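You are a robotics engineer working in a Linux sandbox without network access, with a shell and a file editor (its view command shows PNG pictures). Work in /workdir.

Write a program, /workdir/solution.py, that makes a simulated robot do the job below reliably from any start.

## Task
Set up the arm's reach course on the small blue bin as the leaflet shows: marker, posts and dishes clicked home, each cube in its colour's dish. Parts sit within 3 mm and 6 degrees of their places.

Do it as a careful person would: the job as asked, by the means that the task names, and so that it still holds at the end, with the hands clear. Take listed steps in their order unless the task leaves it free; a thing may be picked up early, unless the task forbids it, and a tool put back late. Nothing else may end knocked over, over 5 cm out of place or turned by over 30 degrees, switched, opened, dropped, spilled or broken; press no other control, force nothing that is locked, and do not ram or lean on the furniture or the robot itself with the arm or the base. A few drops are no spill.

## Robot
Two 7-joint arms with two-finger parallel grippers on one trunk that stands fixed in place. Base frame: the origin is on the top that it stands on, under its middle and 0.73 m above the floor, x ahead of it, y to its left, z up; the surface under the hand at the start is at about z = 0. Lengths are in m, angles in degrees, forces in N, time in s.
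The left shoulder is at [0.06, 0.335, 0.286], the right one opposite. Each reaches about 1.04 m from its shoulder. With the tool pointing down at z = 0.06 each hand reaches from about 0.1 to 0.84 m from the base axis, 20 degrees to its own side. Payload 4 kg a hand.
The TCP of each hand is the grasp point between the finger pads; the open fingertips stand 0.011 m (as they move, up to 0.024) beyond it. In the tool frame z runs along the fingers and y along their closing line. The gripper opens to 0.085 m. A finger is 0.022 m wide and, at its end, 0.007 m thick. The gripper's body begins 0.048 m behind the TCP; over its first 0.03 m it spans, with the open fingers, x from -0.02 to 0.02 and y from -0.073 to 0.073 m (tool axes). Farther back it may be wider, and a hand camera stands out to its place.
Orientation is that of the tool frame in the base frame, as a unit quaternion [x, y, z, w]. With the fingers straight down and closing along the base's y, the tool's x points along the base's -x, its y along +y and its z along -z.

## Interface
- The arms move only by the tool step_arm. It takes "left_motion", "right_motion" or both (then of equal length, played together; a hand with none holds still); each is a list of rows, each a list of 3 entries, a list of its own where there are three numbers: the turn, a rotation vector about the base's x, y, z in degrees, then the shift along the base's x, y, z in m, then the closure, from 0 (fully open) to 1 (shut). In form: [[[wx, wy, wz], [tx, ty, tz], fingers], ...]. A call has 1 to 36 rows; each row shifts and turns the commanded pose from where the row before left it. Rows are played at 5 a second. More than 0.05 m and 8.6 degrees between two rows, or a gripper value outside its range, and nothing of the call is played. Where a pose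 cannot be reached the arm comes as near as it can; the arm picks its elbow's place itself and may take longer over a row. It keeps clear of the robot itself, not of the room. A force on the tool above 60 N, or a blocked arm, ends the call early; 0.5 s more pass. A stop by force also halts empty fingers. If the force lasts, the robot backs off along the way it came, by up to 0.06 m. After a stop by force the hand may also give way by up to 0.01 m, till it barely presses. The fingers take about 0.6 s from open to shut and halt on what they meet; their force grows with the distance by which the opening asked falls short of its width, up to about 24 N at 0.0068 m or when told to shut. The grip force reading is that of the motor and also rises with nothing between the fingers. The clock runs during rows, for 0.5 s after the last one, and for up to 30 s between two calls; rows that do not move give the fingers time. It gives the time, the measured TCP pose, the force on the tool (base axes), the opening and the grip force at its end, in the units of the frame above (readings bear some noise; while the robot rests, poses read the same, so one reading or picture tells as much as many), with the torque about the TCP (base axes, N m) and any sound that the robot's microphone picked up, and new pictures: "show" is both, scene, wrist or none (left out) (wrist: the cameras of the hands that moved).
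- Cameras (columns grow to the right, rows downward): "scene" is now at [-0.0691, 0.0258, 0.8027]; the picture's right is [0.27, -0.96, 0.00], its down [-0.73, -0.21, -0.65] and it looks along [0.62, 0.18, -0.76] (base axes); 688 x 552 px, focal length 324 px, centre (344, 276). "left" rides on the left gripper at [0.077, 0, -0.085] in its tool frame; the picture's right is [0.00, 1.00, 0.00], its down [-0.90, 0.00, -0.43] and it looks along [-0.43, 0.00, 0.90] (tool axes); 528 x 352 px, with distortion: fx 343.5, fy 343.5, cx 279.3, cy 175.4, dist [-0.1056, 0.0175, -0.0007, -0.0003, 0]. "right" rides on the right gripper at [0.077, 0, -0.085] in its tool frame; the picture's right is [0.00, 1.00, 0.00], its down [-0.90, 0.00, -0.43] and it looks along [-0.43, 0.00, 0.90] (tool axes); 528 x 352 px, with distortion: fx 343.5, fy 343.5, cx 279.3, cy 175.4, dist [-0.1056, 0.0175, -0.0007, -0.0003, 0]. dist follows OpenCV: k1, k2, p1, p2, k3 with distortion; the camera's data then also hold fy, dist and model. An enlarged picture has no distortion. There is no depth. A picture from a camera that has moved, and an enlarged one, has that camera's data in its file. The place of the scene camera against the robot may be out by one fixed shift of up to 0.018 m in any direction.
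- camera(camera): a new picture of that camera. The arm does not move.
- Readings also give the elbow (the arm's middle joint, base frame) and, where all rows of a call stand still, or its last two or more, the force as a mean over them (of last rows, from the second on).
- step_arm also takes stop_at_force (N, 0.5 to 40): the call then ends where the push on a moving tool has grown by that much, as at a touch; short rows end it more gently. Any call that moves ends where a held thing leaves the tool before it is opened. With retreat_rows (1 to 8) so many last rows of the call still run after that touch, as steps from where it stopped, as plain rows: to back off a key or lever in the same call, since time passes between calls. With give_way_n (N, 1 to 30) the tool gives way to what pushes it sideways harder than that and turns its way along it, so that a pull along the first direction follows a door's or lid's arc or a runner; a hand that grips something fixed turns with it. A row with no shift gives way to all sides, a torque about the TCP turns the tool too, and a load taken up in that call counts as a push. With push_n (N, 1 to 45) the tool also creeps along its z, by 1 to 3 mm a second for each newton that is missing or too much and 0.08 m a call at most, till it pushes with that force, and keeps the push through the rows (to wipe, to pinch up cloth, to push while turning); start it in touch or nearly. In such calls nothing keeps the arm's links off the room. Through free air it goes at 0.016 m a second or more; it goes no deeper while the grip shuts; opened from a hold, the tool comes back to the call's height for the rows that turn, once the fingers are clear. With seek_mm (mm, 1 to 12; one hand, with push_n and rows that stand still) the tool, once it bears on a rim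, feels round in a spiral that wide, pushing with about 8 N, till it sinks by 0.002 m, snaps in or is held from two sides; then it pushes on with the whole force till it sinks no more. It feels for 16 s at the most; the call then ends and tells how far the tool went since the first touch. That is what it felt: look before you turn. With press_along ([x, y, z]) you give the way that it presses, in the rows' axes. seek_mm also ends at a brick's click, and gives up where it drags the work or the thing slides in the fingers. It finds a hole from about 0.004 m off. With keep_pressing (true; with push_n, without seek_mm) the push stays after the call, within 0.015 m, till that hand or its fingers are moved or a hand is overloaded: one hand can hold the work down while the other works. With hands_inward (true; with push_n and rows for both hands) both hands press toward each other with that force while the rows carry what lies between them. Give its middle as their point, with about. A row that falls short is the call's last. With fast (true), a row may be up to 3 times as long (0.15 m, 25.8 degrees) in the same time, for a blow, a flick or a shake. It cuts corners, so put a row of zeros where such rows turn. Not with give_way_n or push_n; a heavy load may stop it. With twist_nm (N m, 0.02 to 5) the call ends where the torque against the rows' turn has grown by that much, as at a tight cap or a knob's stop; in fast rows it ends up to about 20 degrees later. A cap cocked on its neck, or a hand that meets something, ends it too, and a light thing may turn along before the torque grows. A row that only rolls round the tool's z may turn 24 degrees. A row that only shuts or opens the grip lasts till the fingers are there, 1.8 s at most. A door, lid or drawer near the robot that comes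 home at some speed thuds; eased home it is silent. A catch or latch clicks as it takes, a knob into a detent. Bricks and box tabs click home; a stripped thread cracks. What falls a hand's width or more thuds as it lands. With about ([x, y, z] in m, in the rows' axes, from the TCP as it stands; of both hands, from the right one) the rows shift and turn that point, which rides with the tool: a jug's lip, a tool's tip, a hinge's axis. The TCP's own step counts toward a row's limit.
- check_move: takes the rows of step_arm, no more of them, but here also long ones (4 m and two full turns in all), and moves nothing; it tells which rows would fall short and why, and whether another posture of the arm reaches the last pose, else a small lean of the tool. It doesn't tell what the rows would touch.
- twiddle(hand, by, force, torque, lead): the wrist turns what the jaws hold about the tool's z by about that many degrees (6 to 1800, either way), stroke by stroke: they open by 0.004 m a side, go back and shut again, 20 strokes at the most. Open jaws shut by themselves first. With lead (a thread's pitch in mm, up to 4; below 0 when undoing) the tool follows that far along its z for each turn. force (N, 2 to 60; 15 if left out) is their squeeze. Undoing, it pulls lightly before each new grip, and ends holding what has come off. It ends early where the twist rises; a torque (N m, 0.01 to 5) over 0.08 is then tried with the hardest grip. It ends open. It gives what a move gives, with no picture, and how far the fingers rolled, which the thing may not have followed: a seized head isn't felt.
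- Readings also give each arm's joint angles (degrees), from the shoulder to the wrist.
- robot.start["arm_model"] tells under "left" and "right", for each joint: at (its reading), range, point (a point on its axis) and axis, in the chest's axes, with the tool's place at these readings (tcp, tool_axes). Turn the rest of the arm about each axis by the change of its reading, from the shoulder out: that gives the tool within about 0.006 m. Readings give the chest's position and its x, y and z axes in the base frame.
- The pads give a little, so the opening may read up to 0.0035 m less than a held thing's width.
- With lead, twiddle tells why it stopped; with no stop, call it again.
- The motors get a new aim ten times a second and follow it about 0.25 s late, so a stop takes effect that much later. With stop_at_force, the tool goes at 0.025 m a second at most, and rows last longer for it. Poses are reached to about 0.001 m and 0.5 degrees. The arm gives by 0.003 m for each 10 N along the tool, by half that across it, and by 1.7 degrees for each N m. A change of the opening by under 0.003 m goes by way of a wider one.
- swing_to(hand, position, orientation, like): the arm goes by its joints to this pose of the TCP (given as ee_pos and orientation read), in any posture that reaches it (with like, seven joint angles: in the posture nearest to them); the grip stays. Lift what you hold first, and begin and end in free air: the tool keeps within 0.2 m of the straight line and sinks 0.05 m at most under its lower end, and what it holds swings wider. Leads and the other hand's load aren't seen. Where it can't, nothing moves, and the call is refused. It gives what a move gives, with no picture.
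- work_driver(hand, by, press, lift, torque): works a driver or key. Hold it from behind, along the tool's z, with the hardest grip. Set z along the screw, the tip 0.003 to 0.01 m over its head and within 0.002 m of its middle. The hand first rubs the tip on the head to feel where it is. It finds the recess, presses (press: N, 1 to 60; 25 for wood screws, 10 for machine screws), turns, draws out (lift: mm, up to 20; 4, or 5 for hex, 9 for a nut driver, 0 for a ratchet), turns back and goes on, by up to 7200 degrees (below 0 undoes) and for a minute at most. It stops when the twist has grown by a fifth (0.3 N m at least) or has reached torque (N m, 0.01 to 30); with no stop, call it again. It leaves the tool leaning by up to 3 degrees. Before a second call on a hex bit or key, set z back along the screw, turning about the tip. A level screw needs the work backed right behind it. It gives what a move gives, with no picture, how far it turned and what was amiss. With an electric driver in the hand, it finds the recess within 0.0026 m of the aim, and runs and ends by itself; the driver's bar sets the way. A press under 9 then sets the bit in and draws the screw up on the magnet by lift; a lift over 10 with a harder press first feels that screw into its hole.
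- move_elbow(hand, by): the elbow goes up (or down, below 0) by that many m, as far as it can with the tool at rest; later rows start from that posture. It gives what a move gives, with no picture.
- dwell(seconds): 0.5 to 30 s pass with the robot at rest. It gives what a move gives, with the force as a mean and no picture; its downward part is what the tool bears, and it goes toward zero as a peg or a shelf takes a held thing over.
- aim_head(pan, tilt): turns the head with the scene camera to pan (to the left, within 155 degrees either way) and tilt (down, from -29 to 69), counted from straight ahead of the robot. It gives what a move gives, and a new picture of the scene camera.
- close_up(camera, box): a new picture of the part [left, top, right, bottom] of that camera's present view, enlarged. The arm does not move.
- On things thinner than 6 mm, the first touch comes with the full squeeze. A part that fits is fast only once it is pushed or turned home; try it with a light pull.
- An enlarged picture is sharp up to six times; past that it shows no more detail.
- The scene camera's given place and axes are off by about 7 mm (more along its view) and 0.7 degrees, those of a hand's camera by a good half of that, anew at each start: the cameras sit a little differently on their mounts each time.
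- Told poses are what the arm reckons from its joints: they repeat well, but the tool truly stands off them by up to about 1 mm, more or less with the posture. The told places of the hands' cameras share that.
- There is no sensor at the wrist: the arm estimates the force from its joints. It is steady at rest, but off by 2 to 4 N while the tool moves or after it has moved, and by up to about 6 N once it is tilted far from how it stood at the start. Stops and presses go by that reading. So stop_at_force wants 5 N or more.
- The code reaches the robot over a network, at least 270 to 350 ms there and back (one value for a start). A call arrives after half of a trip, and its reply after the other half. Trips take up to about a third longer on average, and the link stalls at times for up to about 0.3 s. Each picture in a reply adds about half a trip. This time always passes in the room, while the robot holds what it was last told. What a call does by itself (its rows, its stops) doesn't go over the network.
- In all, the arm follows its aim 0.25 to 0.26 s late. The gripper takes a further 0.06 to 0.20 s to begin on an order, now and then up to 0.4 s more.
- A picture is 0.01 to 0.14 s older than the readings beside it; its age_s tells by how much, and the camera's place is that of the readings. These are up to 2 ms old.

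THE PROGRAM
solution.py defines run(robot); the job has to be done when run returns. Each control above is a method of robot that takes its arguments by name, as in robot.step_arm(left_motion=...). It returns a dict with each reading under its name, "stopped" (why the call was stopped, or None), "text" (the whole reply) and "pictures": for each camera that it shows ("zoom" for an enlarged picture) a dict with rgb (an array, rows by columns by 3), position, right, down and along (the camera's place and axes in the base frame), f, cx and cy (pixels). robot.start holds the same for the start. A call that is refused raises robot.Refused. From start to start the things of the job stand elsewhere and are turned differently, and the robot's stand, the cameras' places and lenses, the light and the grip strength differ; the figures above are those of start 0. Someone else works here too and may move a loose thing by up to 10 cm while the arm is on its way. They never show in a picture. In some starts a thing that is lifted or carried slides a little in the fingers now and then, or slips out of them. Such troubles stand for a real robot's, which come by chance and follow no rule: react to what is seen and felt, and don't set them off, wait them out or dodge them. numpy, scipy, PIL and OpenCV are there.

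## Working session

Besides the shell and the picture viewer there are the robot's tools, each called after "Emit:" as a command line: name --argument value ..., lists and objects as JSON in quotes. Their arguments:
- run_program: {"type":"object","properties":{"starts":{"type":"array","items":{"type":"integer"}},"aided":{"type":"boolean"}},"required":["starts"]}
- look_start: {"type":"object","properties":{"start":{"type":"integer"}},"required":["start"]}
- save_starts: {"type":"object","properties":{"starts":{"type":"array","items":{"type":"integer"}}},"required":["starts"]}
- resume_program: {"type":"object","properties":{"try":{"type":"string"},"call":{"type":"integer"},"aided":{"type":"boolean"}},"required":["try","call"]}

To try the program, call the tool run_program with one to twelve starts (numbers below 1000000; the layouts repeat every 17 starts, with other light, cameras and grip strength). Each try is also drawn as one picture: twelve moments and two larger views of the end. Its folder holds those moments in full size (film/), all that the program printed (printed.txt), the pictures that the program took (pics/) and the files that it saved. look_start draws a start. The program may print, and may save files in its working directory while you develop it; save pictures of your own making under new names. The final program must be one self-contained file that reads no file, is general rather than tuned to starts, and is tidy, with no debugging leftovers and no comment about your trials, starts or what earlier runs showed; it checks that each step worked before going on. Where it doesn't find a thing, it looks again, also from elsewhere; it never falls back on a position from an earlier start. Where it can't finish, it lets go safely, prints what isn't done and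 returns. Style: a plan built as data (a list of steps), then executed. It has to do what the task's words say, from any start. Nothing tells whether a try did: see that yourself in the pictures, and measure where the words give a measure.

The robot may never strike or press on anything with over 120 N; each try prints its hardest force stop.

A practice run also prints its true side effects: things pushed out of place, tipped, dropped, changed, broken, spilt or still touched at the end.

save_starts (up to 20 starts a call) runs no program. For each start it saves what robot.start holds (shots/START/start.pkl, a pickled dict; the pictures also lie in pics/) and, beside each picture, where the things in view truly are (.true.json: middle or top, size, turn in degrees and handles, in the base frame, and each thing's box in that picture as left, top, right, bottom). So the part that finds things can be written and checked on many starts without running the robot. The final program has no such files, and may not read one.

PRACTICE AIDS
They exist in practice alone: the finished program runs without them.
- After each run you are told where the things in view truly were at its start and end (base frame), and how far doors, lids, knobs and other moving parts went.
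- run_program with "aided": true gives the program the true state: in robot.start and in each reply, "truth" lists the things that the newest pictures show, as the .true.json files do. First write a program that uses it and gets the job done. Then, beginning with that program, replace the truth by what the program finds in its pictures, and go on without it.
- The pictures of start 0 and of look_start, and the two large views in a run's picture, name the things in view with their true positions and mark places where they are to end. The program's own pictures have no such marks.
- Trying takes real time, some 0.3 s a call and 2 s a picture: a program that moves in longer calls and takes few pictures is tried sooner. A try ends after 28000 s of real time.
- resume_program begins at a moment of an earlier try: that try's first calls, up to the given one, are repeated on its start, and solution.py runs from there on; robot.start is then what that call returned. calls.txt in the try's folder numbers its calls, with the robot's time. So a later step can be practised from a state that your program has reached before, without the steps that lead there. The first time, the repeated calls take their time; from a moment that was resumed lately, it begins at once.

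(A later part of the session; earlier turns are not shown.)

```bash
cd /workdir && cat src/50_job.py
```

```text
# ---------------------------------------------------------------- the job

class Job:
    """Carries out the steps of the plan."""

    def __init__(self, robot):
        self.world = World(build_kit())
        self.hands = Hands(robot, self.world)
        self.way_back = None
        self.inspected = False

    # Getting to know the table

    def find_bin(self):
        """Finds the plate with the head camera, parking the arms where they are in the way."""
        hands = self.hands
        aims = [None] + [(pan, tilt) for tilt in (50, 66) for pan in (15, 55, -25, -65)]
        for parked, tries in ((hands.arms[1], aims[:1]), (hands.arms[0], aims)):
            hands.select(parked)
            hands.park()
            for aim in tries:
                reply = hands.call("aim_head", pan=aim[0], tilt=aim[1]) if aim else hands.call("camera", camera="scene")
                self.world.plate = self.plate_in_scene(View(reply["pictures"]["scene"]))
                if self.world.plate is not None:
                    hands.select(hands.arms[0])
                    return
        raise Setback("the peg plate was not found")

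    def plate_in_scene(self, view):
        blue = blur(np.float32(likeness(view.hsv, BLUE)), 0.08 * view.focal)
        for pixel in peaks(blue, 0.15 * view.focal, 0.08, 4):
            near = view.on_level(pixel, PLATE_TOP)
            half = np.minimum(np.array([0.30, 0.24]) * view.scale(near), view.size / 2)
            middle = np.clip(pixel, half, view.size - half)
            if np.hypot(*near[:2]) < 1.2:
                box = [int(edge) for edge in (*middle - half, *middle + half)]
                zoom = self.hands.call("close_up", camera="scene", box=box)["pictures"]["zoom"]
                plate = find_plate(View(zoom, cast=view.cast), near)
                if plate is not None:
                    return plate
        return None

    def find_leaflet(self):
        """Finds the leaflet's stand, the one tall thing near the bin. Till then the hand stays above its height."""
        world = self.world
        self.use(min(self.hands.arms, key=lambda arm: np.linalg.norm(arm.shoulder - world.plate[:3, 3])), False)
        spread = np.array([[x, y, 0] for x in (-0.2, -0.1, 0, 0.1, 0.2) for y in (-0.08, 0, 0.08)])
        best_pose, best_score = None, 1.2
        for tried, bearing in enumerate(np.radians([0, 25, -25, 90, -90, 180])):
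            if best_score > 2 or (best_pose is not None and tried >= 3):
                break
            frame = world.plate @ make_pose(turn("z", bearing)) @ make_pose(place=(0, 0.38, -0.02))
            view = self.hands.look_at(frame[:3, 3], 0.48, to_world(frame, spread), facing=unit(UP - frame[:3, 1]))
            pose, score = (None, 0) if view is None else find_leaflet(view)
            if score > best_score:
                best_pose, best_score = pose, score
        world.leaflet, world.stay_high = best_pose, False

    def use(self, arm, calibrated=True):
        """Changes to an arm. Its camera is measured against the plate's holes before its first work."""
        if arm is not self.hands.arm:
            self.hands.park()
            self.hands.select(arm)
        if calibrated and not arm.calibrated:
            self.calibrate()

    def calibrate(self):
        sightings, tools = [], []
        for distance in (0.36, 0.27, 0.22, 0.30, 0.24, 0.28, 0.33):
            view = self.view_plate(distance, tools)
            tools.append(self.hands.tool)
            holes, pixels = match_holes(view, self.world.plate)
            if len(holes) >= 6:
                sightings.append((view, holes, pixels))
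            if len(sightings) >= 4:
                plate, mount, misfit = adjust(sightings, self.world.plate, with_mount=True)
                if misfit < 0.6:
                    self.hands.arm.mount, self.hands.arm.calibrated = mount, True
                    self.world.move_plate(plate)
                    return
                sightings.pop(0)
        raise Setback("the hand camera could not be measured against the plate")

    def view_plate(self, distance, earlier=()):
        """Takes a view of the whole plate and finds the plate in it anew."""
        plate = self.world.plate
        points = to_world(plate, np.concatenate([HOLES, STRIPE[4::12]]) + 0.003 * UP)
        view = self.hands.look_at(plate[:3, 3], distance, points, earlier=earlier)
        if view is None:
            raise Setback("the hand camera cannot be brought over the plate")
        found = find_plate(view, plate[:3, 3]) if distance > 0.3 else None
        if found is not None:
            self.world.move_plate(found)
        return view

    def check_plate(self, view):
        """Brings the plate's pose up to date from the holes in a view. The fewer they are, the less it may change."""
        holes, pixels = match_holes(view, self.world.plate)
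        if len(holes) < 2:
            return False
        plate, _, misfit = adjust([(view, holes, pixels)], self.world.plate)
        change = np.linalg.norm(to_world(plate, holes) - to_world(self.world.plate, holes), axis=1).mean()
        if misfit > 1 or change > 0.002 * len(holes):
            return False
        self.world.move_plate(plate)
        return True

    def find_parts(self):
        world = self.world
        self.use(self.hands.arm)
        self.search([world.holder, *world.parts.values()], world.plate[:3, 3], 0.38, 10)
        corners = [(x * 0.08, y * 0.14, 0) for x in (-1, 1) for y in (-1, 1)]
        world.table_spots += [*to_world(world.plate, corners), *(arm.shoulder for arm in self.hands.arms)]

    def search(self, wanted, centre, spread, views):
        """Looks around a centre, each time where most is still unseen, till the wanted parts are found."""
        world, hands = self.world, self.hands
        cells, fixtures = table_cells(world) + 0.012 * UP, world.fixtures()
        corners = cells[:, None] + 0.02 * np.array([[1, 0, 0], [-1, 0, 0], [0, 1, 0], [0, -1, 0]])
        covered, room = gap(fixtures, corners) < 0.005, gap(fixtures, cells)
        weights = np.exp(-(np.linalg.norm((cells - centre)[:, :2], axis=1) / spread) ** 2) * (room > 0.005)
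        weights *= cells[:, 2] < LID_FLOOR if len(wanted) > 1 else np.where(room < 0.03, 3, 1)
        neighbours = ramp(cdist(cells, cells), 0.17, 0.08)
        for _ in range(3 * views):
            if views == 0 or all(part.score > SURE for part in wanted):
                break
            best = (neighbours @ weights).argmax()
            near = np.linalg.norm(cells - cells[best], axis=1) < 0.3
            view = hands.look_at(cells[best], 0.38, cells[near], weights[near])
            weights *= 1 - 0.5 * neighbours[best]
            if view is not None:
                views -= 1
                self.notice(view)
                shown = view.shows(view.project(corners), 5) & ~hidden(fixtures, corners, view.eye)
                weights[(shown | covered).all(1) & (np.linalg.norm(cells - view.eye, axis=1) < 0.6)] *= 0.04

    def notice(self, view, target=None):
        """Brings the loose parts up to date with a view. Where two claim one spot, the newer or better fit has it."""
        world = self.world
        loose = [part for part in (world.holder, *world.parts.values()) if not part.home]
        fits = {part: self.track(view, part, 0.55 if part is target else 0.85) for part in loose}
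        for part in loose:
            known = min(part.score, max(fits[part] + 0.07, SURE)) if part is target else part.score
            if known < (0.9 if target is None else CERTAIN if part is target else SURE) and not part.seated:
                seen, propped = spot(view, world, part, world.fixtures(without=part))
                if seen.score > max(known + 0.03, FOUND):
                    part.pose, part.score, part.propped, fits[part] = seen.pose, seen.score, propped, seen.score
        placed = sorted((part for part in world.parts.values() if part.pose is not None),
                        key=lambda part: (part.seated, max(fits.get(part, 0), SURE), part.score))
        for worse, better in itertools.combinations(placed, 2):
            if worse.pose is not None and not worse.seated and (worse.overlaps(better) or better.overlaps(worse)):
                worse.forget()
        world.table_spots += [part.middle for part in placed if part.score > SURE]

    def track(self, view, part, plain):
        """Measures a known part anew and tells how well it fits. It is gone if missing from a plain enough view."""
        if part.score == 0 or np.linalg.norm(part.middle - view.eye) > 0.55:
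            return 0.0
        obstacles = self.world.things(without=part)
        share = visible_share(view, part, part.pose, obstacles)
        if share < plain - 0.15:
            return 0.0
        seen = (seated_fit if part.seated else follow)(view, self.world, part, obstacles)
        if seen.score > FOLLOWED:
            part.pose, part.score = seen.pose, max(part.score, seen.score * seen.alone, FOLLOWED)
        elif share > plain and part.credible:
            part.lose(part.pose, still_in_the_way=part.score > SURE)
        elif share > plain:
            part.forget()
        return seen.score * seen.alone

    def locate(self, part):
        """Looks for a part whose pose isn't known: first where it was last, then farther around."""
        if part.score == 0 and part.strayed:
            self.search([part], part.last_place, 0.15, 6)
        for arm in sorted(self.hands.arms, key=lambda arm: arm is not self.hands.arm):
            if part.score == 0:
                self.use(arm)
                self.search([part], self.world.plate[:3, 3], 0.45, 10)
        if part.score == 0:
            part.ruled_out.clear()
            part.last_place = part.last_place if part.strayed else self.world.plate[:3, 3]
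            raise Setback(f"the {part.name} was not found")

    # Putting a part in its place

    def install(self, part):
        """Puts a part in its place, if what carries it is there. One that ends well off the middle is set right."""
        if part.home or not (part.base is None or part.base.home):
            return
        self.inspected = False
        for allowed in (0.55 * TOLERANCE, 0.8 * TOLERANCE, TOLERANCE):
            self.take(part)
            self.seat(part)
            if self.check(part, self.hands.look(), allowed):
                return
        raise Setback(f"the {part.name} is not home")

    def take(self, part):
        """Gets the part into a grip that fits its place, setting it down on the way where that is needed."""
        for _ in range(4):
            move = self.fetch(part)
            if move.place is None:
                return
            self.set_down(part, move)
        raise Setback(f"the {part.name} could not be taken so that it fits")

    def choose_move(self, part):
        """The best way to take the part. It has a place only where the part first has to be set down elsewhere."""
        move = self.onward_move(part, part.pose, part.propped)
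        move = move or self.clearing_move(part, square_picks) or self.clearing_move(part, rough_picks, end_picks)
        if move is not None:
            return move
        for other in self.world.parts.values():
            if other.score == 0:
                other.forget()
        if part.score > SURE:
            part.lose(part.pose, still_in_the_way=True)
        else:
            part.forget(part.pose)
        raise Setback(f"the {part.name} cannot be reached")

    def onward_move(self, part, pose, propped=False):
        """The move that takes an upright part from a pose to its place, or sets another more upright; or None."""
        world, picks = self.world, self.picks(part, pose, square_picks)
        if tilt_of(pose) < 10 and not propped:
            move = direct_move(picks, world, part)
            return move and move._replace(place=None)
        moves = side_moves(picks, world, part, set_down_rotations(part, tilt_of(pose) - 25))
        return next((move for move in moves[:6] if can_carry(move, world, part)), None)

    def clearing_move(self, part, *finders):
        """A move that sets the part down elsewhere as it is, if possible where it can be taken onward; or None."""
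        moves = side_moves(self.picks(part, part.pose, *finders), self.world, part, [part.pose[:3, :3]])
        first = None
        for move in (move for move in moves[:24:2] if can_carry(move, self.world, part)):
            if self.onward_move(part, move.place @ move.grip):
                return move
            first = first or move
        return first

    def picks(self, part, pose, *finders):
        """The finders' ways to take a part with either arm; changing arms counts against a way."""
        hands, picks = self.hands, []
        for arm in hands.arms:
            extra = 0 if arm is hands.arm else 1.5 if arm.calibrated else 2.5
            hands.mind(arm, parked=arm is not hands.arm)
            picks += [pick._replace(cost=pick.cost + extra)
                      for finder in finders for pick in finder(arm, self.world, part, hands.joints(arm), pose)]
        hands.mind(hands.arm)
        return sorted(picks, key=lambda pick: pick.cost)

    def fetch(self, part):
        """Grips the part, looking at it on the way since it may have been moved."""
        hands, world = self.hands, self.world
        for _ in range(5):
            self.locate(part)
            move = self.choose_move(part)
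            self.use(move.arm)
            hands.set_opening(move.jaws.open)
            hands.travel(approach(move.pick)[-1])
            move = self.aim(part, move, 0.015)
            if move is None:
                continue
            part.failed_picks.append(move.pick)
            hands.reach(approach(move.pick)[2], touch=8)
            move = self.aim(part, move, 0.006)
            if move is None:
                part.failed_picks.pop()
                hands.glide(shifted(hands.tool, -BACK * hands.tool[:3, 2]))
                continue
            hands.reach(move.pick, touch=8)
            self.grasp(part, move)
            part.failed_picks.clear()
            return move
        raise Setback(f"the {part.name} was not where it had been seen")

    def grasp(self, part, move):
        """Shuts the fingers. A grip that is to take the part to its place has to have its very width."""
        hands = self.hands
        hands.set_opening(0)
        if hands.opening < 0.004 or (move.place is None and not -0.005 < hands.opening - part.width < 0.004):
            part.lose(part.pose, still_in_the_way=True)
            raise Setback(f"the fingers missed the {part.name}")
        hands.held, hands.grip = part, np.linalg.inv(hands.tool) @ move.pick @ move.grip
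        hands.grip[1, 3] = move.grip[1, 3] + np.median(hands.arm.grip_middles)
        self.way_back = move._replace(place=hands.tool, grip=hands.grip)
        if move.place is None:
            self.note_grip(part)

    def aim(self, part, move, limit):
        """Looks at the part and corrects the move; None if the part is off by more than limit or hemmed in."""
        before, faint = part.pose, part.score <= SURE
        self.notice(self.hands.look(), part)
        if not part.credible:
            if faint:
                part.forget(before)
            return None
        change = part.pose @ np.linalg.inv(before)
        pick = change @ move.pick
        if np.linalg.norm(pick[:3, 3] - move.pick[:3, 3]) > limit or np.trace(change[:3, :3]) < 2.9:
            return None
        cost = serving_costs(move.arm, self.world, part, pick[None], move.grip[None], move.jaws, 0.002)[0][0]
        return move._replace(pick=pick) if cost < np.inf else None

    def note_grip(self, part):
        """Measures where the part sits in the fingers before it is lifted, and makes sure of its colour."""
        hands = self.hands
        seen = held_fit(hands.look(), part, hands.tool @ hands.grip, (0.003, 0.001, 0, 0, 0, 0))
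        if seen.tint < 0.3:
            hands.held = None
            part.forget(part.pose)
            raise Setback(f"what the fingers took is not the {part.name}")
        if seen.score > 0.5:
            hands.grip = np.linalg.inv(hands.tool) @ seen.pose
            hands.arm.grip_middles.append(hands.grip[1, 3])
            hands.grip[1, 3] = np.median(hands.arm.grip_middles)

    def slide(self, part):
        """How far the part has slid down in the fingers since they took it."""
        hands = self.hands
        pose = hands.tool @ hands.grip
        seen = held_fit(hands.look(), part, pose, (0, 0.001, 0.004, 0, 10 * (part.kind == "dish"), 0))
        if tilt_of(np.linalg.inv(pose) @ seen.pose) > 8 or seen.score < 0.2:
            raise Setback(f"the {part.name} has turned in the fingers")
        return np.clip((pose - seen.pose)[2, 3], 0, 0.01) * (seen.score > FOUND)

    def set_down(self, part, move):
        """Carries the held part to the move's place on the table and leaves it there."""
        hands = self.hands
        hands.withdraw()
        hands.travel(approach(move.place)[-1])
        if not hands.glide(approach(move.place)[2], shifted(move.place, 0.008 * UP), touch=6):
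            hands.push(move.place, FEEL)
        self.release(part, move.place @ move.grip)

    def release(self, part, pose):
        hands = self.hands
        part.pose, part.score, part.propped, hands.held = pose, FOLLOWED, False, None
        part.last_place = part.middle
        hands.set_opening(max(part.width, hands.opening) + LET_GO)
        hands.withdraw()

    def seat(self, part):
        """Takes the held part to its place, puts it in, moves it to the middle of its play and lets go."""
        hands = self.hands
        if not part.seated:
            hands.withdraw()
            self.put_in(part, self.line_up(part))
        place = self.tool_for(part, self.world.goal(part), hands.tool)
        if np.hypot(*(place - hands.tool)[:2, 3]) > 0.001 or np.abs(place - hands.tool)[:3, :3].max() > 0.03:
            hands.glide(shifted(place, (hands.tool - place)[2, 3] * UP), touch=8, pace=0.002)
            hands.push(hands.tool, FEEL if part.kind == "cube" else CLICK)
        self.release(part, hands.tool @ hands.grip)

    def tool_for(self, part, pose, like):
        """The tool pose nearest to like that has the held part at a pose."""
        tools = spun(part, pose) @ np.linalg.inv(self.hands.grip)
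        best = tools[np.einsum("nij,ij->n", tools[:, :3, :3], like[:3, :3]).argmax()]
        if isinstance(part.shape, Round):
            spin = yaw_of(like[:3, :3] @ best[:3, :3].T)
            best = pose @ make_pose(turn("z", spin)) @ np.linalg.inv(pose) @ best
        return best

    def line_up(self, part):
        """Brings the held part just over its place. Gives the tool's pose for the part at home."""
        hands, world = self.hands, self.world
        for _ in range(3):
            moves = place_options(hands.present_move(), world, part, spun(part, world.landing(part)))
            if not moves:
                break
            hands.travel(approach(moves[0].place)[-1])
            view = hands.look()
            if not self.check_plate(view):
                self.check_plate(self.view_plate(0.36))
                continue
            if part.base is not None:
                self.measure(part.base, view, Obstacle(part.shape, hands.tool @ hands.grip, 0, False), least=0.8)
            place = self.realign(part, moves[0].place)
            if place is None:
                continue
            hands.reach(approach(place)[2], shifted(place, (part.entry + 0.010) * UP), touch=8)
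            self.check_plate(hands.look())
            place = self.realign(part, place)
            if place is not None:
                return place
            hands.withdraw()
        raise Setback(f"the {part.name} cannot be lined up with its place")

    def realign(self, part, place):
        """Corrects the place by what is now known of the course; None if it is out of reach from here."""
        hands, world = self.hands, self.world
        if hands.opening < part.width - 0.004:
            raise Setback(f"the {part.name} has slid to its thin end")
        corrected = self.tool_for(part, world.landing(part), place)
        cost = serving_costs(hands.arm, world, part, corrected[None], hands.grip[None], jaws_for(part.width), 0.0015)[0][0]
        return corrected if cost < np.inf and np.hypot(*(corrected - place)[:2, 3]) < 0.02 else None

    def put_in(self, part, place):
        """Lowers the part into its seat and clicks it home. While it meets the rim, it is lifted and tried anew."""
        hands = self.hands
        sideways = np.array([np.cross(place[:3, 1], UP), place[:3, 1]]) * (1, 1, 0)
        rim, entered = part.entry, part.entry - 0.003
        for tried, nudge in enumerate(NUDGES):
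            aim = shifted(place, nudge @ sideways)
            over = shifted(aim, (rim + 0.004) * UP)
            hands.glide(shifted(hands.tool, max((over - hands.tool)[2, 3], 0) * UP), over, touch=12)
            hands.push(aim, FEEL if not part.pegged else PROBE if tried else CLICK)
            height = (hands.tool - aim)[2, 3]
            rim = max(rim, height)
            if not part.seated and (height < entered or height - self.slide(part) < entered):
                self.press_home(part, aim)
            if part.seated:
                hands.grip = np.linalg.inv(shifted(aim, (hands.tool - aim)[2, 3] * UP)) @ place @ hands.grip
                return
            place = self.aim_anew(part, place)
        raise Setback(f"the {part.name} does not go into its seat")

    def aim_anew(self, part, place):
        """Corrects the place while the part rests on the rim. The bin may have moved, and a dish in the fingers."""
        hands, view = self.hands, self.hands.look()
        self.check_plate(view)
        landing, pose = self.world.landing(part), hands.tool @ hands.grip
        if part.kind == "dish":
            resting = shifted(pose, ((landing - pose)[2, 3] + part.entry) * UP)
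            seen = held_fit(view, part, resting, (0.004, 0.001, 0, 0, 3, 0))
            if seen.score > SURE:
                hands.grip = np.linalg.inv(hands.tool) @ shifted(pose, (seen.pose - pose)[:3, 3] * (1, 1, 0))
        return self.tool_for(part, landing, place)

    def press_home(self, part, place):
        """Presses a part that has entered its seat till it is heard to click. A cube just lies there.

        A post that had strayed and goes all the way down without a click is taken to be upside down.
        """
        hands = self.hands
        part.seated = part.kind == "cube"
        for force in (CLICK, STIFF):
            if not part.seated:
                hands.push(place, force)
        if part.seated or not part.pegged or (hands.tool - place)[2, 3] > 0.004:
            return
        if hands.tool[2, 3] - finger_reach(part.width) < PLATE_TOP + 0.003:
            self.grip_higher(part)
            hands.push(place, STIFF)
        if not part.seated:
            if part.kind == "post" and part.strayed:
                hands.grip = part.flipped(hands.grip)
            raise Setback(f"the {part.name} does not click")

    def grip_higher(self, part):
        """Takes a new grip on a part that stands in its hole, since the fingertips have met the plate."""
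        hands = self.hands
        hands.set_opening(part.width + LET_GO)
        hands.glide(shifted(hands.tool, 0.006 * UP))
        hands.set_opening(0)

    def measure(self, part, view, *covers, least=FOUND):
        """Measures a part at its place; tells whether the view shows it there."""
        obstacles = self.world.things(without=part) + list(covers)
        if visible_share(view, part, self.world.landing(part), obstacles) < 0.4:
            return False
        seen = seated_fit(view, self.world, part, obstacles)
        if seen.score < least:
            return False
        part.pose, part.score = seen.pose, seen.score
        return True

    def sits(self, part, view, allowed=TOLERANCE):
        return (part.seated and self.measure(part, view, least=SURE if part.kind == "cube" else FOUND)
                and (np.array(self.world.offset(part)) < (allowed, TURN_TOLERANCE)).all())

    def check(self, part, view=None, allowed=TOLERANCE):
        """Looks whether the part sits in its place: in the view given, and if need be from other sides."""
        hands, tools = self.hands, []
        part.score = 0.0
        while len(tools) < (3 if part.score == 0 else 2):
            if view is None:
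                middle = to_world(self.world.goal(part), part.shape.middle)
                view = hands.look_at(middle, 0.22, (middle + 0.02 * UP)[None], earlier=tools)
            tools.append(hands.tool)
            if view is not None:
                self.check_plate(view)
                if self.sits(part, view, allowed):
                    part.home = True
                    return True
            view = None
        part.home = False
        if part.score == 0:
            part.lose(part.pose, still_in_the_way=True)
        elif part.kind == "cube" and tilt_of(part.pose) > TURN_TOLERANCE / 2:
            part.seated = False
        return False

    def recover(self):
        """After a setback: sets down what is held, opens the fingers and gets clear."""
        hands, part = self.hands, self.hands.held
        if part is not None and part.seated:
            self.release(part, hands.tool @ hands.grip)
        elif part is not None:
            hands.withdraw()
            part.pose = hands.tool @ hands.grip
            rotations = [*set_down_rotations(part), part.pose[:3, :3]]
            self.set_down(part, (side_moves([hands.present_move()], self.world, part, rotations) + [self.way_back])[0])
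        elif hands.tool[2, 3] < 0.25:
            hands.set_opening(hands.opening + LET_GO)
            hands.withdraw()

    # Finishing

    def inspect(self):
        """Looks over the course if it has changed. A part not seen in its place gets a closer look, as does its base."""
        world = self.world
        placed = [part for part in world.parts.values() if part.home]
        if self.inspected:
            return
        view = self.view_plate(0.31)
        self.check_plate(view)
        for part in placed:
            if not any(other.base is part for other in placed) and not self.sits(part, view):
                while part is not None and not self.check(part) and not part.seated:
                    part = part.base
        self.inspected = True

    def park(self):
        self.hands.park()


Step = namedtuple("Step", "title action arguments tries essential")


def build_plan(parts):
    """The leaflet's steps in their order. Within a step, a part that failed is tried again after the others."""
    def placing(kind, tries):
        return [Step(f"put in the {part.name}", Job.install, (part,), tries, False)
                for part in parts.values() if part.kind == kind]

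    kinds = ("marker", "post", "dish", "cube")
    building = [step for kind in kinds for step in placing(kind, 4) + placing(kind, 3)]
    mending = [Step("inspect the course", Job.inspect, (), 2, False)] + [step for kind in kinds for step in placing(kind, 3)]
    return [Step("find the bin", Job.find_bin, (), 2, True),
            Step("find the leaflet's stand", Job.find_leaflet, (), 2, True),
            Step("find the parts", Job.find_parts, (), 2, True),
            *building, *mending, *mending,
            Step("take the hand away", Job.park, (), 2, False)]


def execute(job, step):
    """Carries out a step, recovering after each setback. Tells whether it worked."""
    for _ in range(step.tries):
        try:
            step.action(job, *step.arguments)
            return True
        except Exception as trouble:
            print(f"{step.title}: {trouble}")
        try:
            job.recover()
        except Exception as trouble:
            print(f"getting clear: {trouble}")
    return False


def run(robot):
    job = Job(robot)
    for step in build_plan(job.world.parts):
        if not execute(job, step) and step.essential:
            break
    missing = [part.name for part in job.world.parts.values() if not part.home]
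    print("Not done: " + ", ".join(missing) if missing else "The course is set up.")
```

```bash
cd /workdir && cat src/40_move.py; cat src/90_dev.py; cat tools/build.py; cat tools/lk.py; cat tools/ed.py
```

```text
# ---------------------------------------------------------------- moving

class Hands:
    """Works one arm at a time while the other is parked, and knows what the fingers hold."""

    def __init__(self, robot, world):
        self.robot, self.world = robot, world
        self.state = robot.start
        self.arms = [Arm(robot.start, side) for side in ("left", "right")]
        world.arm_bases = [Obstacle(Round((0, 0.34, 0.05)), make_pose(place=(*arm.shoulder[:2], 0)), 0.008, False)
                           for arm in self.arms]
        self.closure = 0.0
        self.held = None
        self.grip = None

    def call(self, control, **arguments):
        before, reply = self.tool, getattr(self.robot, control)(**arguments)
        self.state = {**self.state, "heard": None, "stopped": None, **reply}
        part, heard = self.held, str(self.state["heard"])
        if part is not None and ("snap" in heard or "pop" in heard):
            part.seated = heard.rfind("snap") > heard.rfind("pop")
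        if part is not None and self.opening < 0.004:
            self.held = None
            part.lose(before @ self.grip)
            raise Setback(f"the {part.name} slipped out of the fingers")
        return reply

    def joints(self, arm=None):
        return np.radians(self.state[f"{(arm or self.arm).side}_joint angles"])

    @property
    def tool(self):
        rotation = Rotation.from_quat(self.state[f"{self.arm.side}_orientation"])
        return make_pose(rotation.as_matrix(), self.state[f"{self.arm.side}_ee_pos"] - self.sag)

    @property
    def sag(self):
        """How much higher the tool's place reads than it is."""
        return self.arm.mount[6] * UP

    @property
    def opening(self):
        return min(self.state[f"{self.arm.side}_grip_width"], FULL_OPENING)

    def balls(self):
        """The balls of the hand and of what it holds."""
        load = [] if self.held is None else [load_balls(self.held, self.grip)]
        return np.concatenate([finger_balls(self.opening), body_balls(self.opening), *load])

    def present_move(self):
        """The grip on what is held, as a move that still lacks a place."""
        return Move(0, self.arm, self.tool, self.grip, jaws_for(max(self.held.width, self.opening)), None)

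    def mind(self, arm, parked=False):
        """Makes the arm other than this one an obstacle: as it stands, or as it would when parked."""
        other, = (each for each in self.arms if each is not arm)
        joints = other.inverse(other.parking[None])[0] if parked else self.joints(other)[None]
        centres, radii = other.balls(joints, body_balls(FULL_OPENING)[::2])
        self.world.idle_arm = Obstacle(Balls(centres[0], radii), np.eye(4), 0.02, False)

    def select(self, arm):
        self.mind(arm)
        self.arm = arm
        self.closure = 1 - self.opening / FULL_OPENING

    def park(self):
        if np.linalg.norm(self.tool[:3, 3] - self.arm.parking[:3, 3]) > 0.02:
            self.travel(self.arm.parking)

    def step(self, rows, **options):
        return self.call("step_arm", **{f"{self.arm.side}_motion": rows}, **options)

    def still(self, count=1):
        return [[[0, 0, 0], [0, 0, 0], self.closure]] * count

    def set_opening(self, opening):
        self.closure = float(np.clip(1 - opening / FULL_OPENING, 0, 1))
        self.step(self.still())

    def glide(self, *targets, touch=None, pace=0.015):
        """Goes in straight lines through the targets. With touch (N) it tells whether that force stopped it."""
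        rows, start = [], self.tool
        for target in targets:
            spin = Rotation.from_matrix(target[:3, :3] @ start[:3, :3].T).as_rotvec(degrees=True)
            shift = target[:3, 3] - start[:3, 3]
            count = int(max(np.linalg.norm(shift) / pace, np.linalg.norm(spin) / 4)) + 1
            rows += [[(spin / count).tolist(), (shift / count).tolist(), self.closure]] * count
            start = target
        self.step(rows[:36], **({"stop_at_force": touch} if touch else {}))
        return bool(self.state["stopped"])

    def reach(self, *targets, touch=None):
        """Like glide, where nothing should be in the way."""
        self.glide(*targets, touch=touch)
        if np.linalg.norm(self.tool[:3, 3] - targets[-1][:3, 3]) > 0.005:
            raise Setback("the hand was stopped on its way")

    def push(self, place, force):
        """Goes slowly down to a place and beyond it till the force is reached."""
        target = shifted(place, -(0.009 + 0.0006 * force) * UP)
        if not self.glide(target, touch=force, pace=0.002 if force > FEEL else 0.001):
            self.step([[[0, 0, 0], (self.tool - target)[:3, 3].tolist(), self.closure]])

    def withdraw(self):
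        """Goes up and back to the hover pose."""
        self.glide(*approach(self.tool)[[2, -1]])

    def travel(self, target):
        if not self.find_way(target):
            raise Setback("the arm found no way")

    def find_way(self, target):
        """Swings to a pose in free air, around what is in the way. Tells whether there was a way."""
        goal, barred = self.arm.inverse(target[None])[0][0], []
        while len(barred) < 6:
            obstacles = self.world.obstacles(without=self.held)
            route = Router(self.arm, obstacles, self.balls(), self.joints(), goal, barred).route()
            if route is None:
                break
            try:
                for leg in zip(route, route[1:]):
                    for joints in np.linspace(*leg, int(np.abs(leg[1] - leg[0]).max() / 1.8) + 2)[1:]:
                        self.swing(target if np.allclose(joints, goal) else self.arm.forward(joints[None])[0][0], joints)
                return True
            except self.robot.Refused:
                barred.append(leg)
        return False

    def swing(self, pose, joints):
        self.call("swing_to", hand=self.arm.side, position=(pose[:3, 3] + self.sag).tolist(),
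                  orientation=Rotation.from_matrix(pose[:3, :3]).as_quat().tolist(), like=np.degrees(joints).tolist())
        if np.linalg.norm(self.tool[:3, 3] - pose[:3, 3]) > 0.02:
            raise Setback("the arm was stopped on its way")

    def look(self):
        picture = self.call("camera", camera=self.arm.side)["pictures"][self.arm.side]
        self.arm.casts.append(grey_balance(picture["rgb"]))
        view = View(picture, self.arm.mount, np.median(self.arm.casts, 0))
        for corners in hand_hulls(self.opening):
            view.cover(to_world(self.tool, corners))
        return view

    def look_at(self, target, distance, points, weights=None, earlier=(), facing=UP):
        """Goes to a good view of the points around target and takes it; None where there is none."""
        weights = np.ones(len(points)) if weights is None else weights
        pose = best_view(self.arm, self.world, self.balls(), self.joints(), target, distance, points, weights,
                         earlier, facing)
        return self.look() if pose is not None and self.find_way(pose) else None


# ================================================================ DEV HOOKS
import pickle as _pk, time as _time, copy as _copy, traceback as _tb
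_LOG = open("log.txt", "w", buffering=1)
_J = {}
def _log(*a):
    print("%6.1f" % _J["job"].hands.state["t"] if "job" in _J else "", *a, file=_LOG)
def _mm(v): return np.round(np.asarray(v) * 1000, 1).tolist()
def _truth(part, pose):
    if pose is None: return "nopose"
    T = _J["job"].hands.state.get("truth") or []
    c = [t for t in T if t["name"].endswith(part.kind)]
    m = to_world(pose, [0, 0, part.shape.height / 2])
    if not c: return "at%s tilt%.1f" % (np.round(m, 3).tolist(), tilt_of(pose))
    t = min(c, key=lambda t: np.linalg.norm(m - t["centre"]))
    y = " dyaw%.0f" % ((np.degrees(yaw_of(pose)) - t["yaw"] + 45) % 90 - 45) if part.kind == "cube" else ""
    return "at%s err%s tilt%.1f/%s%s" % (np.round(m, 3).tolist(), _mm(m - t["centre"]), tilt_of(pose), t["tilt"], y)
def _wrap(cls, name):
    def deco(f):
        old = getattr(cls, name)
        setattr(cls, name, lambda self, *a, **k: f(old, self, *a, **k))
    return deco
@_wrap(Job, "__init__")
def _(old, self, robot):
    old(self, robot); _J["job"] = self; _J["n"] = 0; _J["calls"] = 0
@_wrap(Hands, "call")
def _(old, self, control, **k):
    _J["calls"] += 1
    try:
        r = old(self, control, **k)
    except self.robot.Refused as e:
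        _log("   REFUSED", control, str(e)[:200]); raise
    if "pictures" in r and r["pictures"]: _J["pic"] = r["pictures"]
    s = self.arm.side
    if (r.get("stopped") and k.get("stop_at_force") not in (FEEL, CLICK, STIFF)) or r.get("heard") not in (None, "snap"):
        went = [l.split(":")[1].strip() for l in r["text"].split("\n") if "went since" in l]
        _log("   #%d" % _J["calls"], control, {a: b for a, b in k.items() if a in ("push_n", "stop_at_force")}, str(r.get("stopped"))[:90], "heard", r.get("heard"), went, "F", r.get(s + "_force"), "w", r.get(s + "_grip_width"))
    elif "short" in r.get("text", ""):
        _log("   #%d" % _J["calls"], control, [l for l in r["text"].split("\n") if "short" in l])
    return r
@_wrap(Hands, "swing")
def _(old, self, pose, joints):
    old(self, pose, joints)
    d = np.degrees(np.abs(self.joints() - joints).max())
    if d > 12: _log("   swing posture differs", np.degrees(joints).round(), np.degrees(self.joints()).round())
@_wrap(Hands, "look")
def _(old, self):
    v = old(self); _J["n"] += 1
    p = dict(_J["pic"][self.arm.side]); p["png"] = cv2.imencode(".png", p.pop("rgb"))[1]
    w = self.world
    _pk.dump(dict(pic=p, truth=self.state.get("truth"), mount=self.arm.mount, tool=self.tool, opening=self.opening, held=self.held and self.held.name, grip=self.grip,
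                  plate=w.plate, leaflet=w.leaflet, seated=[q.name for q in w.parts.values() if q.seated], propped=[q.name for q in w.parts.values() if q.propped], strayed={q.name: q.last_place for q in w.parts.values()}, parts={q.name: (q.pose, q.score, q.home) for q in (w.holder, *w.parts.values())}, call=_J["calls"], side=self.arm.side), open("look%03d.pkl" % _J["n"], "wb"))
    _log("  look%03d #%d" % (_J["n"], _J["calls"]))
    return v
@_wrap(Hands, "set_opening")
def _(old, self, o):
    old(self, o)
    if o == 0: _log("   closed", self.opening, self.state[self.arm.side + "_grasp_force"], self.state[self.arm.side + "_force"])
@_wrap(Job, "calibrate")
def _(old, self):
    old(self); m = self.hands.arm.mount
    _log("calibrated", self.hands.arm.side, _mm(m[:3]), np.degrees(m[3:6]).round(2), "sag", _mm(m[6]), "plate", self.world.plate[:3, 3].round(4), np.degrees(yaw_of(self.world.plate)).round(2))
@_wrap(Job, "find_leaflet")
def _(old, self):
    old(self); L = self.world.leaflet
    _log("leaflet", None if L is None else (L[:2, 3].round(3), np.degrees(yaw_of(L)).round()))
@_wrap(Job, "find_parts")
def _(old, self):
    old(self)
    _log("parts", [(p.name, round(float(p.score), 2), None if p.pose is None else p.middle.round(2).tolist() + [round(float(tilt_of(p.pose)))]) for p in (self.world.holder, *self.world.parts.values())])
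@_wrap(Job, "choose_move")
def _(old, self, part):
    m = old(self, part)
    _log(" move", part.name, m.arm.side, "lean%.0f cost%.1f spare%d" % (np.degrees(np.arctan2(m.grip[0, 2], -m.grip[2, 2])), m.cost, (m.jaws.open - part.width) * 1000), "" if m.place is None else "SIDE %s tilt %.0f->%.0f%s" % (m.place[:3, 3].round(2), tilt_of(part.pose), tilt_of(m.place @ m.grip), " propped" * part.propped), "cpu%.0f" % _time.process_time())
    return m
@_wrap(Job, "aim")
def _(old, self, part, move, limit):
    before = part.middle; m = old(self, part, move, limit)
    _log("   aim", "ok" if m else "REPLAN", "s%.2f" % part.score, _truth(part, part.pose), "moved", None if part.pose is None else _mm(part.middle - before))
    return m
def _inhand(self, part):
    h = self.hands; T = [t for t in (h.state.get("truth") or []) if t["name"].endswith(part.kind)]
    if not T: return ""
    pose = h.tool @ h.grip; m = to_world(pose, [0, 0, part.shape.height / 2]); t = min(T, key=lambda t: np.linalg.norm(m - t["centre"]))
    return "true-est(part axes)%s tilt%.1f/%s" % (_mm((t["centre"] - m) @ pose[:3, :3]), tilt_of(pose), t["tilt"])
@_wrap(Job, "note_grip")
def _(old, self, part):
    g = self.hands.grip.copy(); _J["fits"] = []; old(self, part)
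    _log("   noted", _J["fits"], _mm(to_local(g, self.hands.grip[:3, 3])), _inhand(self, part))
@_wrap(Job, "aim_anew")
def _(old, self, part, place):
    g = self.hands.grip.copy(); _J["fits"] = []; p = old(self, part, place)
    _log("   ANEW", _J["fits"], _mm(to_local(g, self.hands.grip[:3, 3])), _mm((p - place)[:3, 3]), _inhand(self, part)); return p
@_wrap(Job, "grip_higher")
def _(old, self, part):
    _log("   REGRIP", _inhand(self, part)); old(self, part)
@_wrap(Job, "slide")
def _(old, self, part):
    _J["fits"] = []; s = old(self, part)
    _log("   slide", _J["fits"], "slid%.1f" % (1000 * s), _inhand(self, part))
    return s
@_wrap(Fitter, "fit")
def _(old, self, *a, **k):
    s = old(self, *a, **k); _J.setdefault("fits", []).append(round(float(s.score), 2)); return s
@_wrap(Job, "check_plate")
def _(old, self, view):
    b = self.world.plate; ok = old(self, view); p = self.world.plate
    _log("   plate", ok, len(match_holes(view, p)[0]), _mm(p[:3, 3] - b[:3, 3]), "%.2f" % np.degrees(yaw_of(p) - yaw_of(b)), "z%.4f" % p[2, 3])
    return ok
@_wrap(Hands, "push")
def _(old, self, target, force, **k):
    part = self.held; before = self.tool; old(self, target, force, **k)
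    if part is not None and self.tool[2, 3] > 0.12:
        _log("   pushed", force, "SNAP" if part.seated else "-", "before", _mm((before - target)[:2, 3]), "vs landing", _mm((self.tool @ self.grip)[:3, 3] - self.world.landing(part)[:3, 3]), "" if self.state["stopped"] else "nostop")
@_wrap(Job, "measure")
def _(old, self, part, view, *c, **k):
    _J["fits"] = []; ok = old(self, part, view, *c, **k)
    _log("   base" if c else "   sits", part.name, ok, _J["fits"], np.round(np.array(self.world.offset(part)) * [1000, 1], 1).tolist() if part.pose is not None else None, _truth(part, part.pose))
    return ok
@_wrap(Job, "recover")
def _(old, self):
    try: old(self)
    except Exception as e: _log("!! RECOVER", e if isinstance(e, Setback) else _tb.format_exc()); raise
@_wrap(Part, "lose")
def _(old, self, *a, **k):
    _log("   LOST", self.name, "score%.2f" % self.score); old(self, *a, **k)
_execute = execute
def execute(job, step):
    if step.arguments and step.arguments[0].home: return True
    if _J.get("stop"): return True
    _log("==", step.title, "#%d" % _J["calls"], "cpu%.0f" % _time.process_time())
    def action(job, *a):
        try: return step.action(job, *a)
        except (Setback, job.hands.robot.Refused) as e:
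            _log("!! SETBACK", e); _J["setbacks"] = _J.get("setbacks", 0) + 1
            if _J["setbacks"] >= MAX_SETBACKS: _J["stop"] = True
            raise
        except Exception:
            _log("Error", _tb.format_exc()); _J["stop"] = True
            raise
    try:
        ok = _execute(job, step._replace(action=action))
    except Exception:
        _log(_tb.format_exc()); raise
    if step.title == STOP_AFTER: _J["stop"] = True
    return ok
import sys,glob
src='\n'.join(open(f).read() for f in sorted(glob.glob('/workdir/src/[1-5]*.py')))
if len(sys.argv)>1:
    src+=open('/workdir/src/90_dev.py').read()+'MAX_SETBACKS=%s\nSTOP_AFTER=%r\n'%(sys.argv[1],sys.argv[2] if len(sys.argv)>2 else None)
    if len(sys.argv)>3: src+=open(sys.argv[3]).read()
compile(src,'solution.py','exec'); open('/workdir/solution.py','w').write(src); print(len(src.split('\n')),'lines')
"""show look pickles: lk.py out cols zoom run n n n ..."""
import sys; sys.path.insert(0,'/workdir/tools')
from lib import *
from mont import mont
def load(run,n):
    d=pickle.load(open(f'/workdir/runs/{run}/look{int(n):03d}.pkl','rb'))
    d['pic']['rgb']=cv2.imdecode(d['pic']['png'],1)
    d['view']=View(d['pic'],np.zeros(7) if d['mount'] is None else np.append(d['mount'],0)[:7])
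    for c in hand_hulls(d['opening']): d['view'].cover(to_world(d['tool'],c))
    return d
if __name__=='__main__':
    out,cols,zoom,run=sys.argv[1],int(sys.argv[2]),float(sys.argv[3]),sys.argv[4]
    ims=[]
    for n in sys.argv[5:]:
        if '_' in n: run=n; continue
        d=load(run,n); im=d['pic']['rgb'][...,::-1].copy()
        if zoom>1:
            h,w=im.shape[:2]; cw,ch=int(w/zoom),int(h/zoom); x0=279-cw//2; y0=min(h-ch,max(0,235-ch//2))
            im=cv2.resize(im[y0:y0+ch,x0:x0+cw],(w,h),interpolation=cv2.INTER_CUBIC)
        cv2.putText(im,f'{run[-7:]} {n}',(3,14),0,0.5,(0,0,255),1); ims.append(im)
    cv2.imwrite(out,mont(ims,cols))
class _R: Refused=KeyError
def restore(run,n):
    d=load(run,n); s=int(run.split('start')[1])%17
    r=_R(); r.start=pickle.load(open(f'/workdir/shots/{s}/start.pkl','rb'))
    J=Job(r); W=J.world; H=J.hands; W.stay_high=False; W.plate=d['plate']; W.leaflet=d['leaflet']
    for q in (W.holder,*W.parts.values()):
        q.pose,q.score,q.home=d['parts'][q.name]; q.seated=q.home or q.name in d.get('seated',())
        q.propped=q.name in d.get('propped',()); q.last_place=d.get('strayed',{}).get(q.name)
        if q.pose is not None and q.score>SURE: W.table_spots.append(q.middle)
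    for a in H.arms: H.state={**H.state,a.side+'_joint angles':np.degrees(a.inverse((d['tool'] if a.side==d['side'] else a.parking)[None])[0][0])}
    a=[a for a in H.arms if a.side==d['side']][0]; a.mount=np.zeros(7) if d['mount'] is None else np.append(d['mount'],0)[:7]; a.calibrated=True
    H.state.update({a.side+'_ee_pos':d['tool'][:3,3]+a.mount[6]*UP,a.side+'_orientation':Rotation.from_matrix(d['tool'][:3,:3]).as_quat(),a.side+'_grip_width':d['opening']})
    H.select(a)
    if d['held']: H.held,H.grip=W.parts[d['held']],d['grip']
    return J,d
H,S,P,M,J,D=[f'/workdir/src/{n}.py' for n in('10_head','20_see','30_plan','40_move','50_job','90_dev')]
def sub(path, old, new):
    s=open(path).read()
    assert s.count(old)==1, (path, old, s.count(old))
    open(path,'w').write(s.replace(old,new))
def span(path, first, after, new):
    s=open(path).read()
    assert s.count(first)==1, (first, s.count(first))
    a=s.index(first); b=s.index(after,a+1) if after else len(s)
    open(path,'w').write(s[:a]+new+s[b:])
```

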